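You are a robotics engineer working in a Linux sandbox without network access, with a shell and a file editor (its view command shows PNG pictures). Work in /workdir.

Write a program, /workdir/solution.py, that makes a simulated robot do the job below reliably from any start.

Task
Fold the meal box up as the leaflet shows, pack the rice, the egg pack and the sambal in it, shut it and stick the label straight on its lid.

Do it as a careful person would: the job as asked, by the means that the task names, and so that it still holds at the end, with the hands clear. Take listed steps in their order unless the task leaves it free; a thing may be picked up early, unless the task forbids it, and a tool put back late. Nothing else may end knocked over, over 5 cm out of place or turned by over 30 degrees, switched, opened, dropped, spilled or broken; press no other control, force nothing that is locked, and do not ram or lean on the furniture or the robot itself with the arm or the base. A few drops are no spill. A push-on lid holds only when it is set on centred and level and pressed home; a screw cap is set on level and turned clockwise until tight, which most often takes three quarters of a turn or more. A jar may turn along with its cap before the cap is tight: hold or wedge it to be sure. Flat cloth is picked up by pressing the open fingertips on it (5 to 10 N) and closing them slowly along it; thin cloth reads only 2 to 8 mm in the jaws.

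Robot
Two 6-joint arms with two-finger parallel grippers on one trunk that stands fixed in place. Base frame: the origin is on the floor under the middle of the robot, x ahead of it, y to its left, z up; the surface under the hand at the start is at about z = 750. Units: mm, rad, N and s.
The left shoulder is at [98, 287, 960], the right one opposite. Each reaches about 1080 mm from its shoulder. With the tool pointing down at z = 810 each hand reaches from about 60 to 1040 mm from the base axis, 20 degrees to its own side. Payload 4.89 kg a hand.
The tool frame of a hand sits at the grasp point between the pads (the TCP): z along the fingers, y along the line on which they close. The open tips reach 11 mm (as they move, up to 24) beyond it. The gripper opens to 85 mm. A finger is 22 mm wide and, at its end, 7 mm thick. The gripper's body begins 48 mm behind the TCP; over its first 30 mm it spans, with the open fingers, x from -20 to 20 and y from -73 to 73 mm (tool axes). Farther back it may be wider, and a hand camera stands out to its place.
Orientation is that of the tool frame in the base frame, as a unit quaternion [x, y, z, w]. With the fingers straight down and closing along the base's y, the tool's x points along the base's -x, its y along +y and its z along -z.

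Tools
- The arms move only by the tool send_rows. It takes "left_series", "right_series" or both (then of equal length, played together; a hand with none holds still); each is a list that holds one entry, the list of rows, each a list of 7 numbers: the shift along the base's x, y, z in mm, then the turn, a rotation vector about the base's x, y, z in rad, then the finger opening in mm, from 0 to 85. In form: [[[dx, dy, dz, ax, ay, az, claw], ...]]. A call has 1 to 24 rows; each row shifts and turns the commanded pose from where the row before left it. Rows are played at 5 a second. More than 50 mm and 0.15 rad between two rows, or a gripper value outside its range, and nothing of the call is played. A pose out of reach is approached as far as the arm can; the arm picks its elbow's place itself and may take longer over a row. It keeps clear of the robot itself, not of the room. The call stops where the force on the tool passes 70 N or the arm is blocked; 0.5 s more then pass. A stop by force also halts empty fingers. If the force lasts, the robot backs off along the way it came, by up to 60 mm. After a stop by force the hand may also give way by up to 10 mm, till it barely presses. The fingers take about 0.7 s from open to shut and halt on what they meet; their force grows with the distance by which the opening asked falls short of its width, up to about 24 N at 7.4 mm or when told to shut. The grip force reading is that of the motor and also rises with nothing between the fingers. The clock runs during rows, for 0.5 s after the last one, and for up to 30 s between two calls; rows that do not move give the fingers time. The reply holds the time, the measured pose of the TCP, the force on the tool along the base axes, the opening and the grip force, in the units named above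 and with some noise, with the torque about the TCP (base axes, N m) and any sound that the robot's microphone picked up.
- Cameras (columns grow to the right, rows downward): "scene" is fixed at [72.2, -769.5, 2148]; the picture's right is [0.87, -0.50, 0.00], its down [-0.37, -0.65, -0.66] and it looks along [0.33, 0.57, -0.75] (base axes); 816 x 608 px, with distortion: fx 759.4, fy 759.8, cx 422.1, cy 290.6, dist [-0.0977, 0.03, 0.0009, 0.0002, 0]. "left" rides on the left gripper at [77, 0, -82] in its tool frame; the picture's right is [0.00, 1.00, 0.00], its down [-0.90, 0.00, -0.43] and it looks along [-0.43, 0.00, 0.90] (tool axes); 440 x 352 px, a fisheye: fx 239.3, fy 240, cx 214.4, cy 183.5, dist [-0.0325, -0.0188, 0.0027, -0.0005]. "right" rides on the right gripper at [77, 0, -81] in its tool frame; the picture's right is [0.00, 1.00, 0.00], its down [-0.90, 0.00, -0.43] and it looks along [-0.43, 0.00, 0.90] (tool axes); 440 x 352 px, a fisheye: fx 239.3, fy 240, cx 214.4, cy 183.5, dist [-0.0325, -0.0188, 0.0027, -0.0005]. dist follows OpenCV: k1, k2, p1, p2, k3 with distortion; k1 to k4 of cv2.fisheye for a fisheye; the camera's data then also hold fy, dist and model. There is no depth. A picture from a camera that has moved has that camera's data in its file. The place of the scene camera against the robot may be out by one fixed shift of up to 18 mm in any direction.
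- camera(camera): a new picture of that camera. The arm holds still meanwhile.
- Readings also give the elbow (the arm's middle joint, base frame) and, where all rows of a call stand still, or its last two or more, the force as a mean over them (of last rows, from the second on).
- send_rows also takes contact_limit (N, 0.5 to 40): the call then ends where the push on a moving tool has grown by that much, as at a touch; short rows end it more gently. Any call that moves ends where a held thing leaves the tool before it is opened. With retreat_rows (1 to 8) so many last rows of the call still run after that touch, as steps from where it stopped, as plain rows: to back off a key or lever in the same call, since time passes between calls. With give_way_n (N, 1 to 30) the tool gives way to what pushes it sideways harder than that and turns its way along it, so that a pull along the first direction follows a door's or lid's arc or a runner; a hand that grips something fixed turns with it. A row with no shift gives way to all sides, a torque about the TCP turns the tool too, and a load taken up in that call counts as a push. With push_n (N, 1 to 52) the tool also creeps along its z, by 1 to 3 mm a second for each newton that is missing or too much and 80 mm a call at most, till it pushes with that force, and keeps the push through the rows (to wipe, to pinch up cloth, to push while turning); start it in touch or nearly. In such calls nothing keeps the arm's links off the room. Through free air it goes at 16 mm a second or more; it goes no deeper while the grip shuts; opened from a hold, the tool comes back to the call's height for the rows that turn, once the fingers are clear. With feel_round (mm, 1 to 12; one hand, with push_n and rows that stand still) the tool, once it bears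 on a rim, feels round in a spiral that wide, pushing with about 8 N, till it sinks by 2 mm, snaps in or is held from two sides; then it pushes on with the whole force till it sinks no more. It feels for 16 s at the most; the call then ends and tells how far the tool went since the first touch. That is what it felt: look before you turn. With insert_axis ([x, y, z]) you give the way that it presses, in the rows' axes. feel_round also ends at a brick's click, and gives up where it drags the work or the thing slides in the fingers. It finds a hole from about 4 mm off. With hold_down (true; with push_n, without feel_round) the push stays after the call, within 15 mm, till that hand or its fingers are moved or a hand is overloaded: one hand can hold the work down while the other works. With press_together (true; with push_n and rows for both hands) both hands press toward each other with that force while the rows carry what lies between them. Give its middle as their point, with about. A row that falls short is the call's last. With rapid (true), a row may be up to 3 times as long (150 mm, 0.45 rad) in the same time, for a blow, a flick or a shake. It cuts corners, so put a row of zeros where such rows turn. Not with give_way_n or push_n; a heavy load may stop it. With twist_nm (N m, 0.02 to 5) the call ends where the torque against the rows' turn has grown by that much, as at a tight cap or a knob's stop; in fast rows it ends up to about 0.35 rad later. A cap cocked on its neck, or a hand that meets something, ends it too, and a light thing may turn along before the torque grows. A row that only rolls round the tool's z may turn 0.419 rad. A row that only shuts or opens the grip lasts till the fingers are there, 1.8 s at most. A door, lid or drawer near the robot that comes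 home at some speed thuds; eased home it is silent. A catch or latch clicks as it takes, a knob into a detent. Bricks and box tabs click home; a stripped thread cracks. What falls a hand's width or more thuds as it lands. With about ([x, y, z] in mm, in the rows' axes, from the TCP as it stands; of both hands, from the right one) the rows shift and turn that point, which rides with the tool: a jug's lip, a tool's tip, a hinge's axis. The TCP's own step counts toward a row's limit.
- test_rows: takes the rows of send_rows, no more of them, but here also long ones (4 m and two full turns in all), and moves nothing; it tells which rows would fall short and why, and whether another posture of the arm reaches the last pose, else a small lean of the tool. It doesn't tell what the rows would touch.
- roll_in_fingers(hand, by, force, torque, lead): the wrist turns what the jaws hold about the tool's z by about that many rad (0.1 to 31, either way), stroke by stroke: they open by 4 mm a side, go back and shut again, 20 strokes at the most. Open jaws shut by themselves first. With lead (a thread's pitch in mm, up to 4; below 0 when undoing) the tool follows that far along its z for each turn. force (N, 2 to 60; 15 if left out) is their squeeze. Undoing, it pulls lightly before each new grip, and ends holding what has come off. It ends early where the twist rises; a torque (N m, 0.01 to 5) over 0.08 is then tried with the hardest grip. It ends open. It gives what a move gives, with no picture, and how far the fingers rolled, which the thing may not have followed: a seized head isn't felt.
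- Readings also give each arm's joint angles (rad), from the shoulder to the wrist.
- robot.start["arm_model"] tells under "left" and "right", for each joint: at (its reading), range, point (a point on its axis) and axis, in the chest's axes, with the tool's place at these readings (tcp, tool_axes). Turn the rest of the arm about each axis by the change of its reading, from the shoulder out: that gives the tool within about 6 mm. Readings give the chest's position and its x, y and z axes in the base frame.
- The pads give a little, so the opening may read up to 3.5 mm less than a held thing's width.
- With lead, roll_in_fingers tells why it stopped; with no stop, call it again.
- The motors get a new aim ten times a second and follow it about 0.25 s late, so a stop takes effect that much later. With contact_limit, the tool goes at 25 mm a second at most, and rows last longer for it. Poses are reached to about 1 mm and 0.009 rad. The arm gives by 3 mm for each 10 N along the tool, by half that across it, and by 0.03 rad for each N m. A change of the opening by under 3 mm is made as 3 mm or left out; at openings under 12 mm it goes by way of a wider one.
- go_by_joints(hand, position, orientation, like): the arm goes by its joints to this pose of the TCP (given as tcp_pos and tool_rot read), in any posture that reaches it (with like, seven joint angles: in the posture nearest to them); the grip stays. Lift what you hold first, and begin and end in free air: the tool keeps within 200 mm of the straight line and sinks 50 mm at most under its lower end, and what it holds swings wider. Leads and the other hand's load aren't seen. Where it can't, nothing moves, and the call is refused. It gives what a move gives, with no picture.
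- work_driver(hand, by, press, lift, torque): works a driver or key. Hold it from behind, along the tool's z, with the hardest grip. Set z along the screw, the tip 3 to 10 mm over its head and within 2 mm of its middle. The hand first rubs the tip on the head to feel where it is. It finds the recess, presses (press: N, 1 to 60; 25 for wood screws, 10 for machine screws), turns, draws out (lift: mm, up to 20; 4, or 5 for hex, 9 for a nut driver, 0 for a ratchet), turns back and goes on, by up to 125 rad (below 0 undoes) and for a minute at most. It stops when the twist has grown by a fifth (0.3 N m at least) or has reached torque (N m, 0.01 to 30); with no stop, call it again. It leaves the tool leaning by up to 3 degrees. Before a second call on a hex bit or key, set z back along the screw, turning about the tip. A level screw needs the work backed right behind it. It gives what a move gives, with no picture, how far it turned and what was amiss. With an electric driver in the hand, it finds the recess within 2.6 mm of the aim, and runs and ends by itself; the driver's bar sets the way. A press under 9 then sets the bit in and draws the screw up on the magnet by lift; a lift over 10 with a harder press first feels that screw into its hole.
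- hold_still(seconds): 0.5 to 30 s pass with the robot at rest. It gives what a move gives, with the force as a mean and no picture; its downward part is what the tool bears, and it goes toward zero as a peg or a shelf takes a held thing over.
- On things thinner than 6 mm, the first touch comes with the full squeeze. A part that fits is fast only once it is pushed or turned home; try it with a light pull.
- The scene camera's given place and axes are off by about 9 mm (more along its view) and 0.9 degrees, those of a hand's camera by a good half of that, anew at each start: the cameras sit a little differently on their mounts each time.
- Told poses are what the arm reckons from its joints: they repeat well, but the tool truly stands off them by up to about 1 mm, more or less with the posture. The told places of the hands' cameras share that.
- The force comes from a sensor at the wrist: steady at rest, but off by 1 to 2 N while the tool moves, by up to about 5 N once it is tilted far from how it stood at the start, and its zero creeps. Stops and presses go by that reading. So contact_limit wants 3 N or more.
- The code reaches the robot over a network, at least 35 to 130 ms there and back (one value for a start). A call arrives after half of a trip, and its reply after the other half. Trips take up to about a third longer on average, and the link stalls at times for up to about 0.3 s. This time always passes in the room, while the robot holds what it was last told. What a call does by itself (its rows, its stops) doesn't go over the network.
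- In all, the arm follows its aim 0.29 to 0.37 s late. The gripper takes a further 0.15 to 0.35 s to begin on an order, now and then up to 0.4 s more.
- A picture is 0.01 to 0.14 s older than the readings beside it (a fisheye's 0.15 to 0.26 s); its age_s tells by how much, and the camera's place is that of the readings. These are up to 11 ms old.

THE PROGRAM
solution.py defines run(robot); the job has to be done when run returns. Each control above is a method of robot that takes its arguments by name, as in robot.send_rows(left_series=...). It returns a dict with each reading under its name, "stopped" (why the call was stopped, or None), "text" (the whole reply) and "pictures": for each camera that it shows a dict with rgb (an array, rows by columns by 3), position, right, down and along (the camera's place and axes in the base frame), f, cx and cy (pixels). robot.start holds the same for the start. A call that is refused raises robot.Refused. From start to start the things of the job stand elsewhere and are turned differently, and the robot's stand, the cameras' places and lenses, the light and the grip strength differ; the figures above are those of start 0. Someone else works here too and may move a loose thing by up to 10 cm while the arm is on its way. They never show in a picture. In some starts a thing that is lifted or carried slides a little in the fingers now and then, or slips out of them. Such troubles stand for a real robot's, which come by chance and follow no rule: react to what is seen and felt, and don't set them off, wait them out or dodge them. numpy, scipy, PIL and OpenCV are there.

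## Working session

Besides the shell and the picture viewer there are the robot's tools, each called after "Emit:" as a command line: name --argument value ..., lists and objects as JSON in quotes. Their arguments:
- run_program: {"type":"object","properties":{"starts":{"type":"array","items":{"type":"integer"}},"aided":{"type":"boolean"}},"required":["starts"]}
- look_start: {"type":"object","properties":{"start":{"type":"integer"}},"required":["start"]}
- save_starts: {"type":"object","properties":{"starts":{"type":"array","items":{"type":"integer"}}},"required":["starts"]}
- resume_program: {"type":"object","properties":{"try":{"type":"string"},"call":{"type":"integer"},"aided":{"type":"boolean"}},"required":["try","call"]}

Start 0 reads:
clock: 0.0
left_tcp_pos: [574.6, 429.1, 1089.2]
left_tool_rot: [0.0, 1.0, 0.0, 0.0]
left_force: [0.0, 0.0, 0.0]
left_wrist_torque: [0.0, 0.0, 0.0]
left_gripper_width: 85.1
left_gripper_force: 0.1
left_joint angles: [-0.281, 0.021, 0.0, 1.688, 1.709, 1.571, -0.281]
left_elbow: [70.1, 415.9, 1385.1]
right_tcp_pos: [560.1, -28.2, 1079.9]
right_tool_rot: [0.0, 1.0, 0.0, 0.0]
right_force: [0.0, 0.0, 0.0]
right_wrist_torque: [0.0, 0.0, 0.0]
right_gripper_width: 85.1
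right_gripper_force: 0.1
right_joint angles: [0.452, 0.314, 0.0, 1.367, 1.681, 1.571, 0.452]
right_elbow: [175.0, -356.1, 1363.9]
chest position: [-0.1, 0.1, 960.0]
chest axes: [[1.0, 0.0, 0.0], [0.0, 1.0, 0.0], [0.0, 0.0, 1.0]]
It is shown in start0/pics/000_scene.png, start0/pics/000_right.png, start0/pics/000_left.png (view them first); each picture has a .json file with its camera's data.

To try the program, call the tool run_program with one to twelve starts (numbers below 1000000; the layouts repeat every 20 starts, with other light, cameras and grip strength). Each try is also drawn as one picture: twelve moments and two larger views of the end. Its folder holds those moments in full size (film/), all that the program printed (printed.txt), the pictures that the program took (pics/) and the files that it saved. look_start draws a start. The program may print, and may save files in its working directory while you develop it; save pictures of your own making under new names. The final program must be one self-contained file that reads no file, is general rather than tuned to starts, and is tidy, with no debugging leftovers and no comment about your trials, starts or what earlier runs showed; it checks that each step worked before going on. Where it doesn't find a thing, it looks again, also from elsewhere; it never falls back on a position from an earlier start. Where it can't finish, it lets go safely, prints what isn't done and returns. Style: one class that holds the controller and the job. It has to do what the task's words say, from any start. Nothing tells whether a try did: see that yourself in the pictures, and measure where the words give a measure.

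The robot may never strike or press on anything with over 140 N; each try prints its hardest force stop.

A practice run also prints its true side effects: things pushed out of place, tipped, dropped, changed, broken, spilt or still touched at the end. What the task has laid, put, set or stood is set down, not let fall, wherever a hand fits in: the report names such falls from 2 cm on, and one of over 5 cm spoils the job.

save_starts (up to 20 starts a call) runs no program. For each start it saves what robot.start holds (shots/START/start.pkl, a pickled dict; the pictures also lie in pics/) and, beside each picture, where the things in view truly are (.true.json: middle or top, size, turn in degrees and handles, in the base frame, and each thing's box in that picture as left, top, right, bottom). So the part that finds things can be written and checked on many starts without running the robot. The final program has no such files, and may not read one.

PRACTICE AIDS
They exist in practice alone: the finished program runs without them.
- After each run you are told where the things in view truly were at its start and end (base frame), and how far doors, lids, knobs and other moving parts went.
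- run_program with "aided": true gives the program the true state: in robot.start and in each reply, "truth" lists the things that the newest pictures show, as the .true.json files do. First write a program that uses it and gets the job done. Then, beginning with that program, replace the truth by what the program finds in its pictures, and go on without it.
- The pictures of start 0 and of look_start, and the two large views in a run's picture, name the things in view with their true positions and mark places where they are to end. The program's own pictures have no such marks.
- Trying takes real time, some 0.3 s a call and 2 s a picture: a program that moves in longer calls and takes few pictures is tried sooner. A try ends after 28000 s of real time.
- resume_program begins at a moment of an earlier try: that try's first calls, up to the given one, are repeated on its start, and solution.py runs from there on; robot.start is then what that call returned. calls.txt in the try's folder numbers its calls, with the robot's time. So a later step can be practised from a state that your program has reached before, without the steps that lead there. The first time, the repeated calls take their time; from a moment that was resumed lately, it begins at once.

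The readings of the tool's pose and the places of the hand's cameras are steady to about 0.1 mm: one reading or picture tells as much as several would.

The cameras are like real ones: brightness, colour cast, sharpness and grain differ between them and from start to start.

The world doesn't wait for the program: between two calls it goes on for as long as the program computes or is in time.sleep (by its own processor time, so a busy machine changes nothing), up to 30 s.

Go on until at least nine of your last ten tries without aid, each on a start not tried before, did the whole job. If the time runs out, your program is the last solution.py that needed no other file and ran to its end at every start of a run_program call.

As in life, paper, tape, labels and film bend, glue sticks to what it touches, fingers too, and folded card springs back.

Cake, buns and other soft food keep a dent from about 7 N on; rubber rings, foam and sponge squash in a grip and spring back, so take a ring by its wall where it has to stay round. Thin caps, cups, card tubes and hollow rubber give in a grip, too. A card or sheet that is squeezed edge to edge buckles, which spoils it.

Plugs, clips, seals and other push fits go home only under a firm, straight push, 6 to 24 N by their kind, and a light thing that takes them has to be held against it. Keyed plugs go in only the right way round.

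```bash
cd /workdir; ls -laR . | head -60; cat start0/pics/*.json; nproc; free -g; python3 -V
```

```text
.:
total 16
drwxr-xr-x  4 agent agent 4096 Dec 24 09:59 .
drwxr-xr-x 22 root  root  4096 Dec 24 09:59 ..
drwxr-xr-x  2 agent agent 4096 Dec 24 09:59 pics
drwxr-xr-x  3 agent agent 4096 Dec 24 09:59 start0

./pics:
total 8
drwxr-xr-x 2 agent agent 4096 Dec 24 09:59 .
drwxr-xr-x 4 agent agent 4096 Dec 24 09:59 ..

./start0:
total 12
drwxr-xr-x 3 agent agent 4096 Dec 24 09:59 .
drwxr-xr-x 4 agent agent 4096 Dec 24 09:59 ..
drwxr-xr-x 2 agent agent 4096 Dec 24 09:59 pics

./start0/pics:
total 1068
drwxr-xr-x 2 agent agent   4096 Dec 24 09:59 .
drwxr-xr-x 3 agent agent   4096 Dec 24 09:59 ..
-rw-r--r-- 1 agent agent    270 Jan  1  1970 000_left.json
-rw-r--r-- 1 agent agent 244070 Jan  1  1970 000_left.png
-rw-r--r-- 1 agent agent    273 Jan  1  1970 000_right.json
-rw-r--r-- 1 agent agent 218706 Jan  1  1970 000_right.png
-rw-r--r-- 1 agent agent    272 Jan  1  1970 000_scene.json
-rw-r--r-- 1 agent agent 605501 Jan  1  1970 000_scene.png
{"position": [497.6, 429.7, 1171.0], "right": [0.0009, 1.0, -0.001], "down": [0.9024, -0.0005, 0.431], "along": [0.431, -0.0014, -0.9024], "f": 239.3, "cx": 214.4, "cy": 183.5, "fy": 240.0, "dist": [-0.0325, -0.0188, 0.0027, -0.0005], "model": "fisheye", "age_s": 0.256}{"position": [483.6, -28.6, 1161.2], "right": [0.0015, 1.0, -0.0011], "down": [0.9019, -0.0009, 0.4319], "along": [0.4319, -0.0016, -0.9019], "f": 239.3, "cx": 214.4, "cy": 183.5, "fy": 240.0, "dist": [-0.0325, -0.0188, 0.0027, -0.0005], "model": "fisheye", "age_s": 0.206}{"position": [72.2, -769.5, 2148.0], "right": [0.8667, -0.4989, 0.0], "down": [-0.3749, -0.6513, -0.6598], "along": [0.3291, 0.5718, -0.7515], "f": 759.4, "cx": 422.1, "cy": 290.6, "fy": 759.8, "dist":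 [-0.0977, 0.03, 0.0009, 0.0002, 0], "model": "radial", "age_s": 0.101}2
               total        used        free      shared  buff/cache   available
Mem:               3           0           3           0           0           3
Swap:              0           0           0
Python 3.13.15
```

View /workdir/start0/pics/000_scene.png

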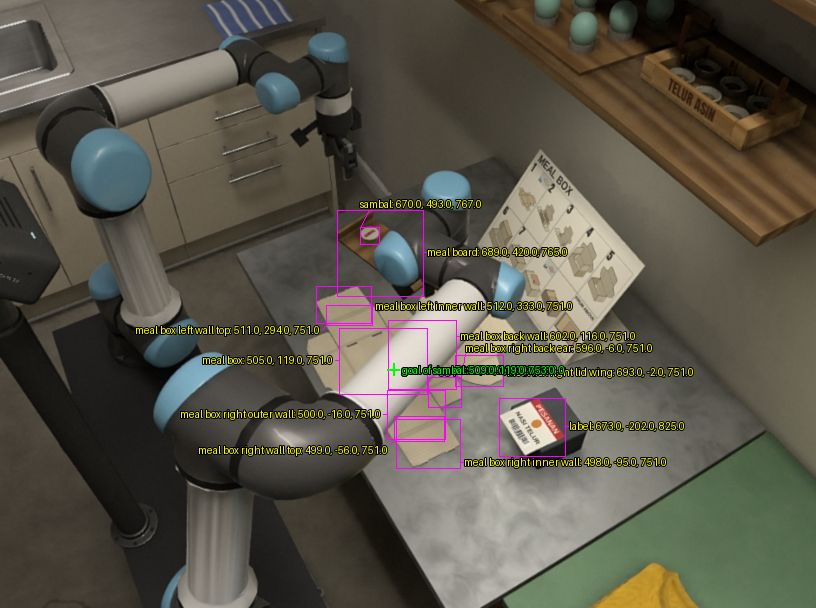

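View /workdir/start0/pics/000_right.png

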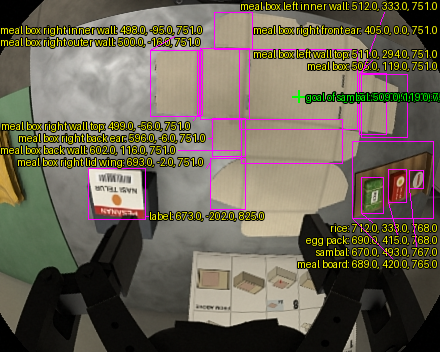

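View /workdir/start0/pics/000_left.png

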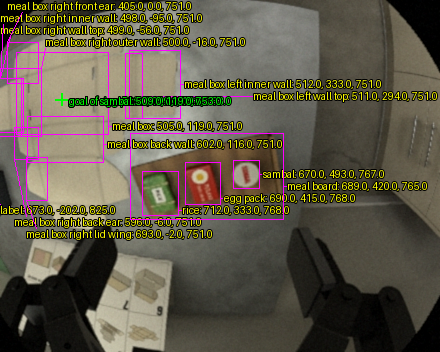

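Emit:
save_starts --starts '[0,1,2,3,4,5,6,7,8,9,10,11,12,13,14,15,16,17,18,19]'

```text
shots/0: start.pkl, pics/000_scene.true.json, pics/000_right.true.json, pics/000_left.true.json
shots/1: start.pkl, pics/000_scene.true.json, pics/000_right.true.json, pics/000_left.true.json
shots/2: start.pkl, pics/000_scene.true.json, pics/000_right.true.json, pics/000_left.true.json
shots/3: start.pkl, pics/000_scene.true.json, pics/000_right.true.json, pics/000_left.true.json
shots/4: start.pkl, pics/000_scene.true.json, pics/000_right.true.json, pics/000_left.true.json
shots/5: start.pkl, pics/000_scene.true.json, pics/000_right.true.json, pics/000_left.true.json
shots/6: start.pkl, pics/000_scene.true.json, pics/000_right.true.json, pics/000_left.true.json
shots/7: start.pkl, pics/000_scene.true.json, pics/000_right.true.json, pics/000_left.true.json
shots/8: start.pkl, pics/000_scene.true.json, pics/000_right.true.json, pics/000_left.true.json
shots/9: start.pkl, pics/000_scene.true.json, pics/000_right.true.json, pics/000_left.true.json
shots/10: start.pkl, pics/000_scene.true.json, pics/000_right.true.json, pics/000_left.true.json
shots/11: start.pkl, pics/000_scene.true.json, pics/000_right.true.json, pics/000_left.true.json
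shots/12: start.pkl, pics/000_scene.true.json, pics/000_right.true.json, pics/000_left.true.json
shots/13: start.pkl, pics/000_scene.true.json, pics/000_right.true.json, pics/000_left.true.json
shots/14: start.pkl, pics/000_scene.true.json, pics/000_right.true.json, pics/000_left.true.json
shots/15: start.pkl, pics/000_scene.true.json, pics/000_right.true.json, pics/000_left.true.json
shots/16: start.pkl, pics/000_scene.true.json, pics/000_right.true.json, pics/000_left.true.json
shots/17: start.pkl, pics/000_scene.true.json, pics/000_right.true.json, pics/000_left.true.json
shots/18: start.pkl, pics/000_scene.true.json, pics/000_right.true.json, pics/000_left.true.json
shots/19: start.pkl, pics/000_scene.true.json, pics/000_right.true.json, pics/000_left.true.json
```

```bash
cd /workdir; ls -la shots/0 shots/0/pics; cat shots/0/pics/*.true.json; python3 -c "
import pickle
s=pickle.load(open('shots/0/start.pkl','rb'))
for k,v in s.items():
    if k!='pictures': print(k, v)
for k,v in s['pictures'].items(): print(k,{a:b for a,b in v.items() if a!='rgb'})
"; pip list 2>/dev/null
```

```text
shots/0:
total 2380
drwxr-xr-x  3 agent agent    4096 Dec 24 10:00 .
drwxr-xr-x 22 agent agent    4096 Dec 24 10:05 ..
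drwxr-xr-x  2 agent agent    4096 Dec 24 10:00 pics
-rw-r--r--  1 agent agent 2422641 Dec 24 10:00 start.pkl

shots/0/pics:
total 1048
drwxr-xr-x 2 agent agent   4096 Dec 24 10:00 .
drwxr-xr-x 3 agent agent   4096 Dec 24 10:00 ..
-rw-r--r-- 1 agent agent    270 Jan  1  1970 000_left.json
-rw-r--r-- 1 agent agent 227683 Jan  1  1970 000_left.png
-rw-r--r-- 1 agent agent   3198 Jan  1  1970 000_left.true.json
-rw-r--r-- 1 agent agent    273 Jan  1  1970 000_right.json
-rw-r--r-- 1 agent agent 199507 Jan  1  1970 000_right.png
-rw-r--r-- 1 agent agent   3212 Jan  1  1970 000_right.true.json
-rw-r--r-- 1 agent agent    272 Jan  1  1970 000_scene.json
-rw-r--r-- 1 agent agent 609348 Jan  1  1970 000_scene.png
-rw-r--r-- 1 agent agent   3134 Jan  1  1970 000_scene.true.json
{"time_s": 0.0, "things": [{"name": "meal box", "centre": [505.0, 119.0, 751.0], "size": [196.0, 121.0, 3.0], "yaw": -92.0, "tilt": 0, "foot_top_z": [750.0, 753.0], "box": [16, 52, 108, 134]}, {"name": "rice", "centre": [712.0, 333.0, 768.0], "size": [80.0, 50.0, 20.0], "yaw": 15.0, "tilt": 0, "foot_top_z": [758.0, 778.0], "box": [142, 171, 178, 215]}, {"name": "meal box inside", "top": [509.0, 119.0, 753.0], "size": [152.0, 94.0], "yaw": -92.0}, {"name": "egg pack", "centre": [690.0, 415.0, 768.0], "size": [70.0, 48.0, 21.0], "yaw": 15.0, "tilt": 0, "foot_top_z": [758.0, 779.0], "box": [185, 162, 220, 204]}, {"name": "sambal", "centre": [670.0, 493.0, 767.0], "size": [47.0, 47.0, 19.0], "yaw": 15.0, "tilt": 0, "foot_top_z": [758.0, 777.0], "box": [233, 160, 259, 188]}, {"name": "label", "centre": [673.0, -202.0, 825.0], "size": [100.0, 92.0, 0.0], "yaw": -94.0, "tilt": 0, "foot_top_z": [824.0, 826.0], "box": [-30, 166, -8, 202]}, {"name": "meal box right back ear", "centre": [596.0, -6.0, 751.0], "handles":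 [[592.0, -28.0, 751.0]], "moves": "turns", "axis": [-1.0, 0.03, 0.0], "pivot": [599.0, 21.0, 751.0], "now": 0.0, "shut_open": [90.0, 0.0], "box": [14, 127, 38, 159]}, {"name": "meal box right outer wall", "centre": [500.0, -16.0, 751.0], "moves": "turns", "axis": [-1.0, 0.03, 0.0], "pivot": [502.0, 21.0, 751.0], "now": -0.0, "shut_open": [90.0, 0.0], "box": [-1, 68, 41, 136]}, {"name": "meal box right wall top", "centre": [499.0, -56.0, 751.0], "moves": "turns", "axis": [-1.0, 0.03, 0.0], "pivot": [499.0, -52.0, 751.0], "now": 0.0, "shut_open": [90.0, 0.0], "box": [-2, 78, 23, 132]}, {"name": "meal box right inner wall", "centre": [498.0, -95.0, 751.0], "handles": [[497.0, -123.0, 751.0]], "moves": "turns", "axis": [-1.0, 0.03, 0.0], "pivot": [499.0, -59.0, 751.0], "now": 0.0, "shut_open": [90.0, 0.0], "box": [-14, 78, 21, 136]}, {"name": "meal board", "centre": [689.0, 420.0, 765.0], "size": [120.0, 270.0, 30.0], "yaw": 15.0, "tilt": 0, "foot_top_z": [750.0, 780.0], "box": [130, 133, 283, 219]}, {"name": "meal box right lid wing", "centre": [693.0, -2.0, 751.0], "handles": [[704.0, -31.0, 751.0]], "moves": "turns", "axis": [-1.0, 0.03, 0.0], "pivot": [693.0, 26.0, 751.0], "now": 0.0, "shut_open": [90.0, 0.0], "box": [26, 157, 47, 200]}, {"name": "meal box left inner wall", "centre": [512.0, 333.0, 751.0], "handles": [[513.0, 361.0, 751.0]], "moves": "turns", "axis": [1.0, -0.03, 0.0], "pivot": [511.0, 297.0, 751.0], "now": 0.0, "shut_open": [90.0, 0.0], "box": [129, 50, 180, 118]}, {"name": "meal box back wall", "centre": [602.0, 116.0, 751.0], "moves": "turns", "axis": [-0.03, -1.0, 0.0], "pivot": [565.0, 117.0, 751.0], "now": -0.0, "shut_open": [90.0, 0.0], "box": [27, 116, 103, 162]}, {"name": "meal box right front ear", "centre": [405.0, 0.0, 751.0], "handles": [[408.0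, -21.0, 751.0]], "moves": "turns", "axis": [-1.0, 0.03, 0.0], "pivot": [404.0, 27.0, 751.0], "now": -0.0, "shut_open": [90.0, 0.0], "box": [7, 42, 38, 83]}, {"name": "meal box left wall top", "centre": [511.0, 294.0, 751.0], "moves": "turns", "axis": [1.0, -0.03, 0.0], "pivot": [511.0, 290.0, 751.0], "now": 0.0, "shut_open": [90.0, 0.0], "box": [125, 53, 142, 118]}]}{"time_s": 0.0, "things": [{"name": "meal box", "centre": [505.0, 119.0, 751.0], "size": [196.0, 121.0, 3.0], "yaw": -92.0, "tilt": 0, "foot_top_z": [750.0, 753.0], "box": [239, 49, 357, 129]}, {"name": "rice", "centre": [712.0, 333.0, 768.0], "size": [80.0, 50.0, 20.0], "yaw": 15.0, "tilt": 0, "foot_top_z": [758.0, 778.0], "box": [361, 177, 383, 213]}, {"name": "meal box inside", "top": [509.0, 119.0, 753.0], "size": [152.0, 94.0], "yaw": -92.0}, {"name": "egg pack", "centre": [690.0, 415.0, 768.0], "size": [70.0, 48.0, 21.0], "yaw": 15.0, "tilt": 0, "foot_top_z": [758.0, 779.0], "box": [388, 169, 406, 202]}, {"name": "sambal", "centre": [670.0, 493.0, 767.0], "size": [47.0, 47.0, 19.0], "yaw": 15.0, "tilt": 0, "foot_top_z": [758.0, 777.0], "box": [409, 170, 423, 188]}, {"name": "label", "centre": [673.0, -202.0, 825.0], "size": [100.0, 92.0, 0.0], "yaw": -94.0, "tilt": 0, "foot_top_z": [824.0, 826.0], "box": [88, 168, 145, 219]}, {"name": "meal box right back ear", "centre": [596.0, -6.0, 751.0], "handles": [[592.0, -28.0, 751.0]], "moves": "turns", "axis": [-1.0, 0.03, 0.0], "pivot": [599.0, 21.0, 751.0], "now": 0.0, "shut_open": [90.0, 0.0], "box": [212, 118, 245, 156]}, {"name": "meal box right outer wall", "centre": [500.0, -16.0, 751.0], "moves": "turns", "axis": [-1.0, 0.03, 0.0], "pivot": [502.0, 21.0, 751.0], "now": -0.0, "shut_open": [90.0, 0.0], "box": [200, 48, 249, 119]}, {"name": "meal box right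 wall top", "centre": [499.0, -56.0, 751.0], "moves": "turns", "axis": [-1.0, 0.03, 0.0], "pivot": [499.0, -52.0, 751.0], "now": 0.0, "shut_open": [90.0, 0.0], "box": [197, 50, 202, 115]}, {"name": "meal box right inner wall", "centre": [498.0, -95.0, 751.0], "handles": [[497.0, -123.0, 751.0]], "moves": "turns", "axis": [-1.0, 0.03, 0.0], "pivot": [499.0, -59.0, 751.0], "now": 0.0, "shut_open": [90.0, 0.0], "box": [150, 50, 199, 116]}, {"name": "meal board", "centre": [689.0, 420.0, 765.0], "size": [120.0, 270.0, 30.0], "yaw": 15.0, "tilt": 0, "foot_top_z": [750.0, 780.0], "box": [352, 141, 433, 218]}, {"name": "meal box right lid wing", "centre": [693.0, -2.0, 751.0], "handles": [[704.0, -31.0, 751.0]], "moves": "turns", "axis": [-1.0, 0.03, 0.0], "pivot": [693.0, 26.0, 751.0], "now": 0.0, "shut_open": [90.0, 0.0], "box": [210, 158, 245, 209]}, {"name": "meal box left inner wall", "centre": [512.0, 333.0, 751.0], "handles": [[513.0, 361.0, 751.0]], "moves": "turns", "axis": [1.0, -0.03, 0.0], "pivot": [511.0, 297.0, 751.0], "now": 0.0, "shut_open": [90.0, 0.0], "box": [361, 74, 407, 137]}, {"name": "meal box back wall", "centre": [602.0, 116.0, 751.0], "moves": "turns", "axis": [-0.03, -1.0, 0.0], "pivot": [565.0, 117.0, 751.0], "now": -0.0, "shut_open": [90.0, 0.0], "box": [241, 119, 342, 163]}, {"name": "meal box right front ear", "centre": [405.0, 0.0, 751.0], "handles": [[408.0, -21.0, 751.0]], "moves": "turns", "axis": [-1.0, 0.03, 0.0], "pivot": [404.0, 27.0, 751.0], "now": -0.0, "shut_open": [90.0, 0.0], "box": [214, 12, 252, 49]}, {"name": "meal box left wall top", "centre": [511.0, 294.0, 751.0], "moves": "turns", "axis": [1.0, -0.03, 0.0], "pivot": [511.0, 290.0, 751.0], "now": 0.0, "shut_open": [90.0, 0.0], "box": [359, 73, 386, 134]}]}{"time_s": 0.0, "things":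 [{"name": "meal box", "centre": [505.0, 119.0, 751.0], "size": [196.0, 121.0, 3.0], "yaw": -92.0, "tilt": 0, "foot_top_z": [750.0, 753.0], "box": [339, 328, 427, 394]}, {"name": "rice", "centre": [712.0, 333.0, 768.0], "size": [80.0, 50.0, 20.0], "yaw": 15.0, "tilt": 0, "foot_top_z": [758.0, 778.0]}, {"name": "meal box inside", "top": [509.0, 119.0, 753.0], "size": [152.0, 94.0], "yaw": -92.0}, {"name": "egg pack", "centre": [690.0, 415.0, 768.0], "size": [70.0, 48.0, 21.0], "yaw": 15.0, "tilt": 0, "foot_top_z": [758.0, 779.0]}, {"name": "sambal", "centre": [670.0, 493.0, 767.0], "size": [47.0, 47.0, 19.0], "yaw": 15.0, "tilt": 0, "foot_top_z": [758.0, 777.0], "box": [360, 227, 379, 244]}, {"name": "label", "centre": [673.0, -202.0, 825.0], "size": [100.0, 92.0, 0.0], "yaw": -94.0, "tilt": 0, "foot_top_z": [824.0, 826.0], "box": [499, 398, 565, 456]}, {"name": "meal box right back ear", "centre": [596.0, -6.0, 751.0], "handles": [[592.0, -28.0, 751.0]], "moves": "turns", "axis": [-1.0, 0.03, 0.0], "pivot": [599.0, 21.0, 751.0], "now": 0.0, "shut_open": [90.0, 0.0], "box": [428, 377, 461, 407]}, {"name": "meal box right outer wall", "centre": [500.0, -16.0, 751.0], "moves": "turns", "axis": [-1.0, 0.03, 0.0], "pivot": [502.0, 21.0, 751.0], "now": -0.0, "shut_open": [90.0, 0.0], "box": [387, 390, 445, 439]}, {"name": "meal box right wall top", "centre": [499.0, -56.0, 751.0], "moves": "turns", "axis": [-1.0, 0.03, 0.0], "pivot": [499.0, -52.0, 751.0], "now": 0.0, "shut_open": [90.0, 0.0], "box": [394, 416, 444, 441]}, {"name": "meal box right inner wall", "centre": [498.0, -95.0, 751.0], "handles": [[497.0, -123.0, 751.0]], "moves": "turns", "axis": [-1.0, 0.03, 0.0], "pivot": [499.0, -59.0, 751.0], "now": 0.0, "shut_open": [90.0, 0.0], "box": [396, 419, 460, 468]}, {"name":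 "meal board", "centre": [689.0, 420.0, 765.0], "size": [120.0, 270.0, 30.0], "yaw": 15.0, "tilt": 0, "foot_top_z": [750.0, 780.0], "box": [337, 210, 423, 296]}, {"name": "meal box right lid wing", "centre": [693.0, -2.0, 751.0], "handles": [[704.0, -31.0, 751.0]], "moves": "turns", "axis": [-1.0, 0.03, 0.0], "pivot": [693.0, 26.0, 751.0], "now": 0.0, "shut_open": [90.0, 0.0], "box": [455, 355, 503, 386]}, {"name": "meal box left inner wall", "centre": [512.0, 333.0, 751.0], "handles": [[513.0, 361.0, 751.0]], "moves": "turns", "axis": [1.0, -0.03, 0.0], "pivot": [511.0, 297.0, 751.0], "now": 0.0, "shut_open": [90.0, 0.0], "box": [316, 286, 371, 323]}, {"name": "meal box back wall", "centre": [602.0, 116.0, 751.0], "moves": "turns", "axis": [-0.03, -1.0, 0.0], "pivot": [565.0, 117.0, 751.0], "now": -0.0, "shut_open": [90.0, 0.0], "box": [388, 320, 456, 389]}, {"name": "meal box right front ear", "centre": [405.0, 0.0, 751.0], "handles": [[408.0, -21.0, 751.0]], "moves": "turns", "axis": [-1.0, 0.03, 0.0], "pivot": [404.0, 27.0, 751.0], "now": -0.0, "shut_open": [90.0, 0.0]}, {"name": "meal box left wall top", "centre": [511.0, 294.0, 751.0], "moves": "turns", "axis": [1.0, -0.03, 0.0], "pivot": [511.0, 290.0, 751.0], "now": 0.0, "shut_open": [90.0, 0.0], "box": [326, 305, 372, 325]}]}stopped None
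text clock: 0.0
left_tcp_pos: [574.6, 429.1, 1089.2]
left_tool_rot: [0.0, 1.0, 0.0, 0.0]
left_force: [0.0, 0.0, 0.0]
left_wrist_torque: [0.0, 0.0, 0.0]
left_gripper_width: 85.1
left_gripper_force: 0.1
left_joint angles: [-0.281, 0.021, 0.0, 1.688, 1.709, 1.571, -0.281]
left_elbow: [70.1, 415.9, 1385.1]
right_tcp_pos: [560.1, -28.2, 1079.9]
right_tool_rot: [0.0, 1.0, 0.0, 0.0]
right_force: [0.0, 0.0, 0.0]
right_wrist_torque: [0.0, 0.0, 0.0]
right_gripper_width: 85.1
right_gripper_force: 0.1
right_joint angles: [0.452, 0.314, 0.0, 1.367, 1.681, 1.571, 0.452]
right_elbow: [175.0, -356.1, 1363.9]
chest position: [-0.1, 0.1, 960.0]
chest axes: [[1.0, 0.0, 0.0], [0.0, 1.0, 0.0], [0.0, 0.0, 1.0]]
clock 0.0
left_tcp_pos [574.6, 429.1, 1089.2]
left_tool_rot [0.0, 1.0, 0.0, 0.0]
left_force [0.0, 0.0, 0.0]
left_wrist_torque [0.0, 0.0, 0.0]
left_gripper_width 85.1
left_gripper_force 0.1
left_joint angles [-0.281, 0.021, 0.0, 1.688, 1.709, 1.571, -0.281]
left_elbow [70.1, 415.9, 1385.1]
right_tcp_pos [560.1, -28.2, 1079.9]
right_tool_rot [0.0, 1.0, 0.0, 0.0]
right_force [0.0, 0.0, 0.0]
right_wrist_torque [0.0, 0.0, 0.0]
right_gripper_width 85.1
right_gripper_force 0.1
right_joint angles [0.452, 0.314, 0.0, 1.367, 1.681, 1.571, 0.452]
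right_elbow [175.0, -356.1, 1363.9]
chest position [-0.1, 0.1, 960.0]
chest axes [[1.0, 0.0, 0.0], [0.0, 1.0, 0.0], [0.0, 0.0, 1.0]]
arm_model {'left': {'at': [-0.281, 0.02042, 0.0, 1.68773, 1.70798, 1.57062, -0.28082], 'range': [[-2.96706, 2.96706], [-1.65806, 1.95477], [0.0, 0.0], [0.03491, 2.86234], [-1.15192, 4.76475], [-2.96706, 2.96706], [-3.05433, 3.05433]], 'point': [[60.0, 420.0, 0.0], [98.3, 287.4, 0.0], [98.3, 287.4, 0.0], [70.3, 415.7, 424.9], [443.4, 523.4, 371.2], [478.6, 401.3, 371.2], [574.7, 429.0, 271.2]], 'axis': [[0.0, 0.0, -1.0], [-0.2773, 0.9608, 0.0], [0.0, 0.0, 0.0], [-0.2773, 0.9608, 0.0], [0.2773, -0.9608, 0.0], [0.9608, 0.2773, -0.0003], [0.0002, 0.0002, 1.0]], 'slides': [False, False, False, False, False, False, False], 'tcp': [574.6, 429.0, 129.2], 'tool_axes': [[-1.0, -0.0001, 0.0002], [-0.0001, 1.0, -0.0002], [-0.0002, -0.0002, -1.0]]}, 'right': {'at': [0.45204, 0.31346, 0.0, 1.36607, 1.68023, 1.57132, 0.45239], 'range': [[-2.96706, 2.96706], [-1.65806, 1.95477], [0.0, 0.0], [0.03491, 2.86234], [-1.15192, 4.76475], [-2.96706, 2.96706], [-3.05433, 3.05433]], 'point': [[60.0, -420.0, 0.0], [-0.3, -295.9, 0.0], [-0.3, -295.9, 0.0], [174.8, -356.5, 404.3], [525.4, -186.2, 361.8], [469.9, -72.0, 361.8], [559.9, -28.3, 261.8]], 'axis': [[0.0, 0.0, 1.0], [-0.4368, 0.8995, 0.0], [0.0, 0.0, 0.0], [-0.4368, 0.8995, 0.0], [0.4368, -0.8995, 0.0], [-0.8995, -0.4368, -0.0007], [0.0009, -0.0002, -1.0]], 'slides': [False, False, False, False, False, False, False], 'tcp': [560.0, -28.3, 119.8], 'tool_axes': [[-1.0, 0.0004, -0.0009], [0.0004, 1.0, -0.0002], [0.0009, -0.0002, -1.0]]}}
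scene {'position': array([  72.2, -769.5, 2148. ]), 'right': array([ 0.8667, -0.4989,  0.    ]), 'down': array([-0.3749, -0.6513, -0.6598]), 'along': array([ 0.3291,  0.5718, -0.7515]), 'f': 759.4, 'cx': 422.1, 'cy': 290.6, 'fy': 759.8, 'dist': array([-0.0977,  0.03  ,  0.0009,  0.0002,  0.    ]), 'model': 'radial', 'age_s': 0.101}
right {'position': array([ 483.6,  -28.6, 1161.2]), 'right': array([ 0.0015,  1.    , -0.0011]), 'down': array([ 9.019e-01, -9.000e-04,  4.319e-01]), 'along': array([ 0.4319, -0.0016, -0.9019]), 'f': 239.3, 'cx': 214.4, 'cy': 183.5, 'fy': 240.0, 'dist': array([-0.0325, -0.0188,  0.0027, -0.0005]), 'model': 'fisheye', 'age_s': 0.206}
left {'position': array([ 497.6,  429.7, 1171. ]), 'right': array([ 9.e-04,  1.e+00, -1.e-03]), 'down': array([ 9.024e-01, -5.000e-04,  4.310e-01]), 'along': array([ 0.431 , -0.0014, -0.9024]), 'f': 239.3, 'cx': 214.4, 'cy': 183.5, 'fy': 240.0, 'dist': array([-0.0325, -0.0188,  0.0027, -0.0005]), 'model': 'fisheye', 'age_s': 0.256}
```

View /workdir/shots/0/pics/000_scene.png

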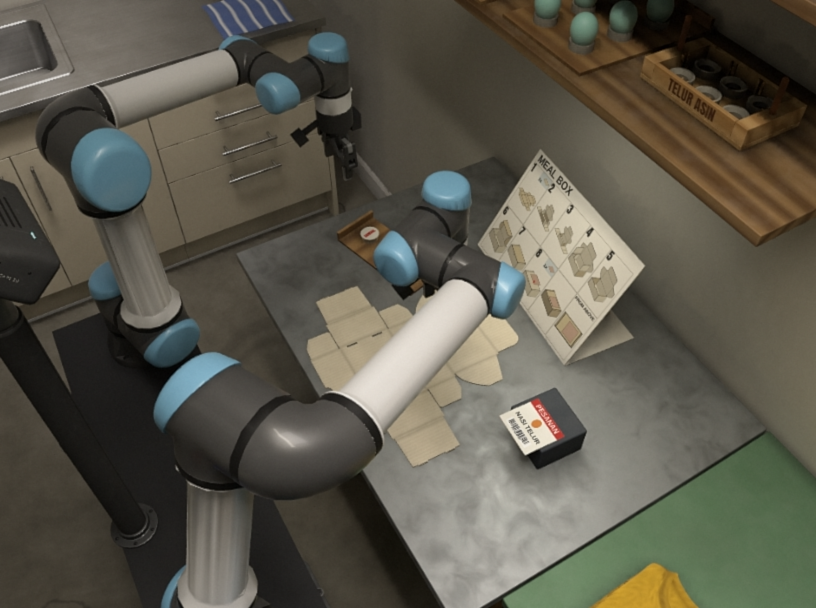

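```bash
cd /workdir; mkdir -p v; cat > tools.py <<'E'
import json,pickle,numpy as np,cv2
def truth(n):
    d={}
    for c in ('scene','left','right'):
        for t in json.load(open(f'shots/{n}/pics/000_{c}.true.json'))['things']:
            d.setdefault(t['name'],t)
    return d
def start(n): return pickle.load(open(f'shots/{n}/start.pkl','rb'))
E
python3 -c "
from tools import *
for n in range(20):
    t=truth(n); s=start(n)
    print('---',n, s['left_tcp_pos'],s['right_tcp_pos'],s['pictures']['scene']['position'], s['chest position'])
    for k in t:
        if 'size' in t[k]: print('  ',k,t[k].get('centre',t[k].get('top')),t[k]['size'],t[k]['yaw'],t[k].get('foot_top_z'))
    print('   parts', len([k for k in t if 'moves' in t[k]]))
ims=[cv2.imread(f'shots/{n}/pics/000_scene.png') for n in range(20)]
for j in range(0,20,4):
    a=ims[j:j+4]
    cv2.imwrite(f'v/scenes{j//4}.png',np.vstack([np.hstack(a[:2]),np.hstack(a[2:])]))
"
```

```text
--- 0 [574.6, 429.1, 1089.2] [560.1, -28.2, 1079.9] [  72.2 -769.5 2148. ] [-0.1, 0.1, 960.0]
   meal box [505.0, 119.0, 751.0] [196.0, 121.0, 3.0] -92.0 [750.0, 753.0]
   rice [712.0, 333.0, 768.0] [80.0, 50.0, 20.0] 15.0 [758.0, 778.0]
   meal box inside [509.0, 119.0, 753.0] [152.0, 94.0] -92.0 None
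   egg pack [690.0, 415.0, 768.0] [70.0, 48.0, 21.0] 15.0 [758.0, 779.0]
   sambal [670.0, 493.0, 767.0] [47.0, 47.0, 19.0] 15.0 [758.0, 777.0]
   label [673.0, -202.0, 825.0] [100.0, 92.0, 0.0] -94.0 [824.0, 826.0]
   meal board [689.0, 420.0, 765.0] [120.0, 270.0, 30.0] 15.0 [750.0, 780.0]
   parts 9
--- 1 [622.1, 420.3, 1034.7] [530.9, -178.4, 1040.8] [ 198.7   83.8 1747. ] [-0.1, -0.0, 960.0]
   meal box [425.0, -20.0, 751.0] [196.0, 121.0, 3.0] -104.0 [750.0, 753.0]
   rice [581.0, 323.0, 768.0] [80.0, 50.0, 20.0] -95.0 [758.0, 778.0]
   meal box inside [429.0, -20.0, 753.0] [152.0, 94.0] -104.0 None
   egg pack [666.0, 315.0, 768.0] [70.0, 48.0, 21.0] -95.0 [758.0, 779.0]
   sambal [745.0, 307.0, 767.0] [47.0, 47.0, 19.0] -95.0 [758.0, 777.0]
   label [609.0, -349.0, 825.0] [100.0, 92.0, 0.0] -59.0 [824.0, 826.0]
   meal board [671.0, 314.0, 765.0] [120.0, 270.0, 30.0] -95.0 [750.0, 780.0]
   label feeder [640.0, -330.0, 787.0] [120.0, 118.0, 75.0] -59.0 [750.0, 825.0]
   parts 8
--- 2 [553.4, 372.9, 1039.8] [552.0, -96.3, 1090.2] [ 328.   159.  1730.2] [-0.1, 0.1, 960.0]
   meal box [476.0, -19.0, 751.0] [196.0, 121.0, 3.0] -101.0 [750.0, 753.0]
   rice [637.0, 352.0, 768.0] [80.0, 50.0, 20.0] -102.0 [758.0, 778.0]
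   meal box inside [480.0, -20.0, 753.0] [152.0, 94.0] -101.0 None
   egg pack [720.0, 335.0, 768.0] [70.0, 48.0, 21.0] -102.0 [758.0, 779.0]
   sambal [799.0, 318.0, 767.0] [47.0, 47.0, 19.0] -102.0 [758.0, 777.0]
   label [625.0, -317.0, 825.0] [100.0, 92.0, 0.0] -110.0 [824.0, 826.0]
   meal board [725.0, 334.0, 765.0] [120.0, 270.0, 30.0] -102.0 [750.0, 780.0]
   parts 9
--- 3 [618.5, 444.4, 1071.7] [556.9, -65.1, 1071.2] [ 410.5 -571.1 1510.7] [-0.0, 0.2, 960.1]
   meal box [642.0, 77.0, 751.0] [196.0, 121.0, 3.0] -119.0 [750.0, 753.0]
   rice [561.0, 445.0, 768.0] [80.0, 50.0, 20.0] -101.0 [758.0, 778.0]
   meal box inside [646.0, 75.0, 753.0] [152.0, 94.0] -119.0 None
   egg pack [645.0, 429.0, 768.0] [70.0, 48.0, 21.0] -101.0 [758.0, 779.0]
   sambal [723.0, 414.0, 767.0] [47.0, 47.0, 19.0] -101.0 [758.0, 777.0]
   label [739.0, -235.0, 825.0] [100.0, 92.0, 0.0] -75.0 [824.0, 826.0]
   meal board [650.0, 428.0, 765.0] [120.0, 270.0, 30.0] -101.0 [750.0, 780.0]
   parts 9
--- 4 [583.1, 466.2, 1070.1] [548.1, -116.7, 1019.2] [ 451.8 -734.8 1434.8] [-0.0, -0.1, 959.9]
   meal box [539.0, 93.0, 751.0] [196.0, 121.0, 3.0] -85.0 [750.0, 753.0]
   rice [567.0, 423.0, 768.0] [80.0, 50.0, 20.0] -104.0 [758.0, 778.0]
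   meal box inside [543.0, 94.0, 753.0] [152.0, 94.0] -85.0 None
   egg pack [650.0, 401.0, 768.0] [70.0, 48.0, 21.0] -104.0 [758.0, 779.0]
   sambal [727.0, 381.0, 767.0] [47.0, 47.0, 19.0] -104.0 [758.0, 777.0]
   label [629.0, -336.0, 825.0] [100.0, 92.0, 0.0] -57.0 [824.0, 826.0]
   label feeder [660.0, -316.0, 787.0] [120.0, 118.0, 75.0] -57.0 [750.0, 825.0]
   meal board [654.0, 400.0, 765.0] [120.0, 270.0, 30.0] -104.0 [750.0, 780.0]
   parts 8
--- 5 [631.2, 427.3, 1066.2] [588.5, -145.6, 1019.3] [ 362.1  -38.9 2138.8] [-0.0, 0.0, 960.0]
   meal box [585.0, 34.0, 751.0] [196.0, 121.0, 3.0] -77.0 [750.0, 753.0]
   rice [791.0, 365.0, 768.0] [80.0, 50.0, 20.0] 69.0 [758.0, 778.0]
   meal box inside [589.0, 35.0, 753.0] [152.0, 94.0] -77.0 None
   egg pack [712.0, 396.0, 768.0] [70.0, 48.0, 21.0] 69.0 [758.0, 779.0]
   sambal [637.0, 425.0, 767.0] [47.0, 47.0, 19.0] 69.0 [758.0, 777.0]
   label [692.0, -321.0, 825.0] [100.0, 92.0, 0.0] -104.0 [824.0, 826.0]
   meal board [707.0, 398.0, 765.0] [120.0, 270.0, 30.0] 69.0 [750.0, 780.0]
   label feeder [728.0, -330.0, 787.0] [120.0, 118.0, 75.0] -104.0 [750.0, 825.0]
   parts 8
--- 6 [498.9, 430.1, 1001.0] [554.6, -81.5, 1070.8] [ 288.6 -663.2 1414.9] [0.0, 0.2, 960.0]
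   meal box [422.0, 36.0, 751.0] [196.0, 121.0, 3.0] -87.0 [750.0, 753.0]
   rice [573.0, 299.0, 768.0] [80.0, 50.0, 20.0] -12.0 [758.0, 778.0]
   meal box inside [426.0, 36.0, 753.0] [152.0, 94.0] -87.0 None
   egg pack [590.0, 382.0, 768.0] [70.0, 48.0, 21.0] -12.0 [758.0, 779.0]
   sambal [607.0, 460.0, 767.0] [47.0, 47.0, 19.0] -12.0 [758.0, 777.0]
   label [501.0, -329.0, 825.0] [100.0, 92.0, 0.0] -92.0 [824.0, 826.0]
   meal board [591.0, 387.0, 765.0] [120.0, 270.0, 30.0] -12.0 [750.0, 780.0]
   parts 9
--- 7 [627.0, 260.8, 1001.9] [612.4, -209.9, 1048.6] [ 185.  -803.  1403.7] [0.2, -0.0, 960.0]
   meal box [376.0, -76.0, 751.0] [196.0, 121.0, 3.0] -86.0 [750.0, 753.0]
   rice [647.0, 336.0, 768.0] [80.0, 50.0, 20.0] 163.0 [758.0, 778.0]
   meal box inside [380.0, -76.0, 753.0] [152.0, 94.0] -86.0 None
   egg pack [622.0, 255.0, 768.0] [70.0, 48.0, 21.0] 163.0 [758.0, 779.0]
   sambal [598.0, 179.0, 767.0] [47.0, 47.0, 19.0] 163.0 [758.0, 777.0]
   label [530.0, -462.0, 825.0] [100.0, 92.0, 0.0] -79.0 [824.0, 826.0]
   meal board [620.0, 250.0, 765.0] [120.0, 270.0, 30.0] 163.0 [750.0, 780.0]
   meal box leaflet [882.0, -105.0, 883.0] [420.0, 193.0, 265.0] -88.0 [750.0, 1015.0]
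   label feeder [567.0, -455.0, 787.0] [120.0, 118.0, 75.0] -79.0 [750.0, 825.0]
   parts 7
--- 8 [555.9, 442.4, 1093.5] [629.0, -82.1, 1002.6] [ 261.9 -977.9 1524.1] [-0.0, 0.0, 959.9]
   meal box [515.0, 74.0, 751.0] [196.0, 121.0, 3.0] -90.0 [750.0, 753.0]
   rice [590.0, 389.0, 768.0] [80.0, 50.0, 20.0] -111.0 [758.0, 778.0]
   meal box inside [519.0, 74.0, 753.0] [152.0, 94.0] -90.0 None
   egg pack [669.0, 359.0, 768.0] [70.0, 48.0, 21.0] -111.0 [758.0, 779.0]
   sambal [744.0, 330.0, 767.0] [47.0, 47.0, 19.0] -111.0 [758.0, 777.0]
   label [596.0, -317.0, 825.0] [100.0, 92.0, 0.0] -68.0 [824.0, 826.0]
   label feeder [630.0, -303.0, 787.0] [120.0, 118.0, 75.0] -68.0 [750.0, 825.0]
   parts 9
--- 9 [607.5, 393.1, 1084.3] [580.9, -217.8, 1009.6] [ 165.6  624.5 1375.6] [-0.1, -0.1, 960.0]
   meal box [561.0, -30.0, 751.0] [196.0, 121.0, 3.0] -74.0 [750.0, 753.0]
   rice [478.0, 290.0, 768.0] [80.0, 50.0, 20.0] -58.0 [758.0, 778.0]
   meal box inside [565.0, -29.0, 753.0] [152.0, 94.0] -74.0 None
   egg pack [550.0, 335.0, 768.0] [70.0, 48.0, 21.0] -58.0 [758.0, 779.0]
   sambal [618.0, 377.0, 767.0] [47.0, 47.0, 19.0] -58.0 [758.0, 777.0]
   label [641.0, -390.0, 825.0] [100.0, 92.0, 0.0] -103.0 [824.0, 826.0]
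   label feeder [677.0, -399.0, 787.0] [120.0, 118.0, 75.0] -103.0 [750.0, 825.0]
   meal board [555.0, 337.0, 765.0] [120.0, 270.0, 30.0] -58.0 [750.0, 780.0]
   parts 8
--- 10 [448.8, 388.7, 993.4] [551.7, -100.5, 1002.3] [ 457.6  811.6 1426.5] [-0.1, 0.0, 960.0]
   meal box [488.0, 66.0, 751.0] [196.0, 121.0, 3.0] -109.0 [750.0, 753.0]
   rice [543.0, 419.0, 768.0] [80.0, 50.0, 20.0] -100.0 [758.0, 778.0]
   meal box inside [492.0, 65.0, 753.0] [152.0, 94.0] -109.0 None
   egg pack [626.0, 405.0, 768.0] [70.0, 48.0, 21.0] -100.0 [758.0, 779.0]
   sambal [705.0, 391.0, 767.0] [47.0, 47.0, 19.0] -100.0 [758.0, 777.0]
   label [631.0, -290.0, 825.0] [100.0, 92.0, 0.0] -96.0 [824.0, 826.0]
   parts 10
--- 11 [560.9, 336.5, 993.1] [579.3, -212.2, 1035.7] [   49.5 -1028.2  1682.3] [-0.1, -0.0, 959.9]
   meal box [505.0, -77.0, 751.0] [196.0, 121.0, 3.0] -127.0 [750.0, 753.0]
   rice [556.0, 254.0, 768.0] [80.0, 50.0, 20.0] 48.0 [758.0, 778.0]
   meal box inside [508.0, -80.0, 753.0] [152.0, 94.0] -127.0 None
   egg pack [492.0, 311.0, 768.0] [70.0, 48.0, 21.0] 48.0 [758.0, 779.0]
   sambal [432.0, 364.0, 767.0] [47.0, 47.0, 19.0] 48.0 [758.0, 777.0]
   label [624.0, -431.0, 825.0] [100.0, 92.0, 0.0] -84.0 [824.0, 826.0]
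   meal board [489.0, 314.0, 765.0] [120.0, 270.0, 30.0] 48.0 [750.0, 780.0]
   label feeder [661.0, -427.0, 787.0] [120.0, 118.0, 75.0] -84.0 [750.0, 825.0]
   parts 8
--- 12 [497.6, 334.8, 1088.4] [556.9, -63.9, 1016.9] [ 422.   -22.5 1878.4] [0.1, -0.1, 959.9]
   meal box [535.0, 25.0, 751.0] [196.0, 121.0, 3.0] -100.0 [750.0, 753.0]
   rice [653.0, 402.0, 768.0] [80.0, 50.0, 20.0] 75.0 [758.0, 778.0]
   meal box inside [539.0, 24.0, 753.0] [152.0, 94.0] -100.0 None
   egg pack [571.0, 424.0, 768.0] [70.0, 48.0, 21.0] 75.0 [758.0, 779.0]
   sambal [494.0, 445.0, 767.0] [47.0, 47.0, 19.0] 75.0 [758.0, 777.0]
   label [678.0, -277.0, 825.0] [100.0, 92.0, 0.0] -104.0 [824.0, 826.0]
   parts 10
--- 13 [519.9, 461.2, 1004.0] [560.7, 18.2, 993.6] [ 308.9 -557.5 1445.6] [0.0, -0.1, 960.1]
   meal box [404.0, 126.0, 751.0] [196.0, 121.0, 3.0] -97.0 [750.0, 753.0]
   rice [576.0, 403.0, 768.0] [80.0, 50.0, 20.0] -91.0 [758.0, 778.0]
   meal box inside [408.0, 126.0, 753.0] [152.0, 94.0] -97.0 None
   egg pack [661.0, 401.0, 768.0] [70.0, 48.0, 21.0] -91.0 [758.0, 779.0]
   sambal [741.0, 399.0, 767.0] [47.0, 47.0, 19.0] -91.0 [758.0, 777.0]
   label [600.0, -230.0, 825.0] [100.0, 92.0, 0.0] -116.0 [824.0, 826.0]
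   meal board [666.0, 401.0, 765.0] [120.0, 270.0, 30.0] -91.0 [750.0, 780.0]
   parts 9
--- 14 [641.3, 429.3, 1043.3] [701.6, -223.8, 996.3] [ 345.4   72.1 1792.5] [-0.1, 0.2, 960.0]
   meal box [546.0, -25.0, 751.0] [196.0, 121.0, 3.0] -63.0 [750.0, 753.0]
   rice [682.0, 287.0, 768.0] [80.0, 50.0, 20.0] -7.0 [758.0, 778.0]
   meal box inside [549.0, -23.0, 753.0] [152.0, 94.0] -63.0 None
   egg pack [692.0, 371.0, 768.0] [70.0, 48.0, 21.0] -7.0 [758.0, 779.0]
   sambal [702.0, 450.0, 767.0] [47.0, 47.0, 19.0] -7.0 [758.0, 777.0]
   label [680.0, -339.0, 825.0] [100.0, 92.0, 0.0] -69.0 [824.0, 826.0]
   label feeder [714.0, -326.0, 787.0] [120.0, 118.0, 75.0] -69.0 [750.0, 825.0]
   meal board [693.0, 376.0, 765.0] [120.0, 270.0, 30.0] -7.0 [750.0, 780.0]
   meal box leaflet [962.0, -79.0, 883.0] [420.0, 193.0, 265.0] -94.0 [750.0, 1015.0]
   parts 7
--- 15 [546.1, 460.7, 1079.5] [540.6, -147.9, 1089.0] [ 569.2  822.1 1410.4] [-0.1, -0.1, 960.2]
   meal box [546.0, 10.0, 751.0] [196.0, 121.0, 3.0] -82.0 [750.0, 753.0]
   rice [755.0, 400.0, 768.0] [80.0, 50.0, 20.0] 80.0 [758.0, 778.0]
   meal box inside [550.0, 10.0, 753.0] [152.0, 94.0] -82.0 None
   egg pack [671.0, 415.0, 768.0] [70.0, 48.0, 21.0] 80.0 [758.0, 779.0]
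   sambal [593.0, 429.0, 767.0] [47.0, 47.0, 19.0] 80.0 [758.0, 777.0]
   label [631.0, -329.0, 825.0] [100.0, 92.0, 0.0] -74.0 [824.0, 826.0]
   meal board [666.0, 416.0, 765.0] [120.0, 270.0, 30.0] 80.0 [750.0, 780.0]
   label feeder [667.0, -319.0, 787.0] [120.0, 118.0, 75.0] -74.0 [750.0, 825.0]
   parts 8
--- 16 [612.7, 320.8, 1092.5] [535.7, -165.1, 1032.2] [ 158.8  367.1 1564.3] [0.1, 0.0, 959.9]
   meal box [612.0, -19.0, 751.0] [196.0, 121.0, 3.0] -121.0 [750.0, 753.0]
   rice [686.0, 296.0, 768.0] [80.0, 50.0, 20.0] 105.0 [758.0, 778.0]
   meal box inside [615.0, -21.0, 753.0] [152.0, 94.0] -121.0 None
   egg pack [604.0, 273.0, 768.0] [70.0, 48.0, 21.0] 105.0 [758.0, 779.0]
   sambal [527.0, 252.0, 767.0] [47.0, 47.0, 19.0] 105.0 [758.0, 777.0]
   label [622.0, -443.0, 825.0] [100.0, 92.0, 0.0] -91.0 [824.0, 826.0]
   meal board [600.0, 272.0, 765.0] [120.0, 270.0, 30.0] 105.0 [750.0, 780.0]
   parts 9
--- 17 [536.1, 407.3, 1034.5] [560.4, -20.6, 1005.2] [ 441.1 1070.7 1720.3] [-0.1, 0.1, 960.0]
   meal box [429.0, 26.0, 751.0] [196.0, 121.0, 3.0] -85.0 [750.0, 753.0]
   rice [709.0, 490.0, 768.0] [80.0, 50.0, 20.0] 129.0 [758.0, 778.0]
   meal box inside [433.0, 26.0, 753.0] [152.0, 94.0] -85.0 None
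   egg pack [643.0, 437.0, 768.0] [70.0, 48.0, 21.0] 129.0 [758.0, 779.0]
   sambal [580.0, 387.0, 767.0] [47.0, 47.0, 19.0] 129.0 [758.0, 777.0]
   label [613.0, -328.0, 825.0] [100.0, 92.0, 0.0] -105.0 [824.0, 826.0]
   meal board [639.0, 434.0, 765.0] [120.0, 270.0, 30.0] 129.0 [750.0, 780.0]
   parts 9
--- 18 [498.8, 255.8, 1089.5] [541.0, -145.2, 1061.1] [ 471.7  487.7 1632.7] [0.0, -0.0, 959.7]
   meal box [601.0, -41.0, 751.0] [196.0, 121.0, 3.0] -89.0 [750.0, 753.0]
   rice [749.0, 355.0, 768.0] [80.0, 50.0, 20.0] 111.0 [758.0, 778.0]
   meal box inside [605.0, -41.0, 753.0] [152.0, 94.0] -89.0 None
   egg pack [670.0, 325.0, 768.0] [70.0, 48.0, 21.0] 111.0 [758.0, 779.0]
   sambal [595.0, 296.0, 767.0] [47.0, 47.0, 19.0] 111.0 [758.0, 777.0]
   label [636.0, -407.0, 825.0] [100.0, 92.0, 0.0] -90.0 [824.0, 826.0]
   meal board [665.0, 323.0, 765.0] [120.0, 270.0, 30.0] 111.0 [750.0, 780.0]
   parts 9
--- 19 [681.5, 322.6, 1000.2] [603.4, -164.0, 1026.4] [ -99.1 -907.5 1612.8] [-0.2, 0.0, 960.1]
   meal box [464.0, -44.0, 751.0] [196.0, 121.0, 3.0] -54.0 [750.0, 753.0]
   rice [730.0, 308.0, 768.0] [80.0, 50.0, 20.0] 96.0 [758.0, 778.0]
   meal box inside [467.0, -41.0, 753.0] [152.0, 94.0] -54.0 None
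   egg pack [645.0, 298.0, 768.0] [70.0, 48.0, 21.0] 96.0 [758.0, 779.0]
   sambal [566.0, 289.0, 767.0] [47.0, 47.0, 19.0] 96.0 [758.0, 777.0]
   label [548.0, -435.0, 825.0] [100.0, 92.0, 0.0] -88.0 [824.0, 826.0]
   meal board [640.0, 298.0, 765.0] [120.0, 270.0, 30.0] 96.0 [750.0, 780.0]
   parts 9
```

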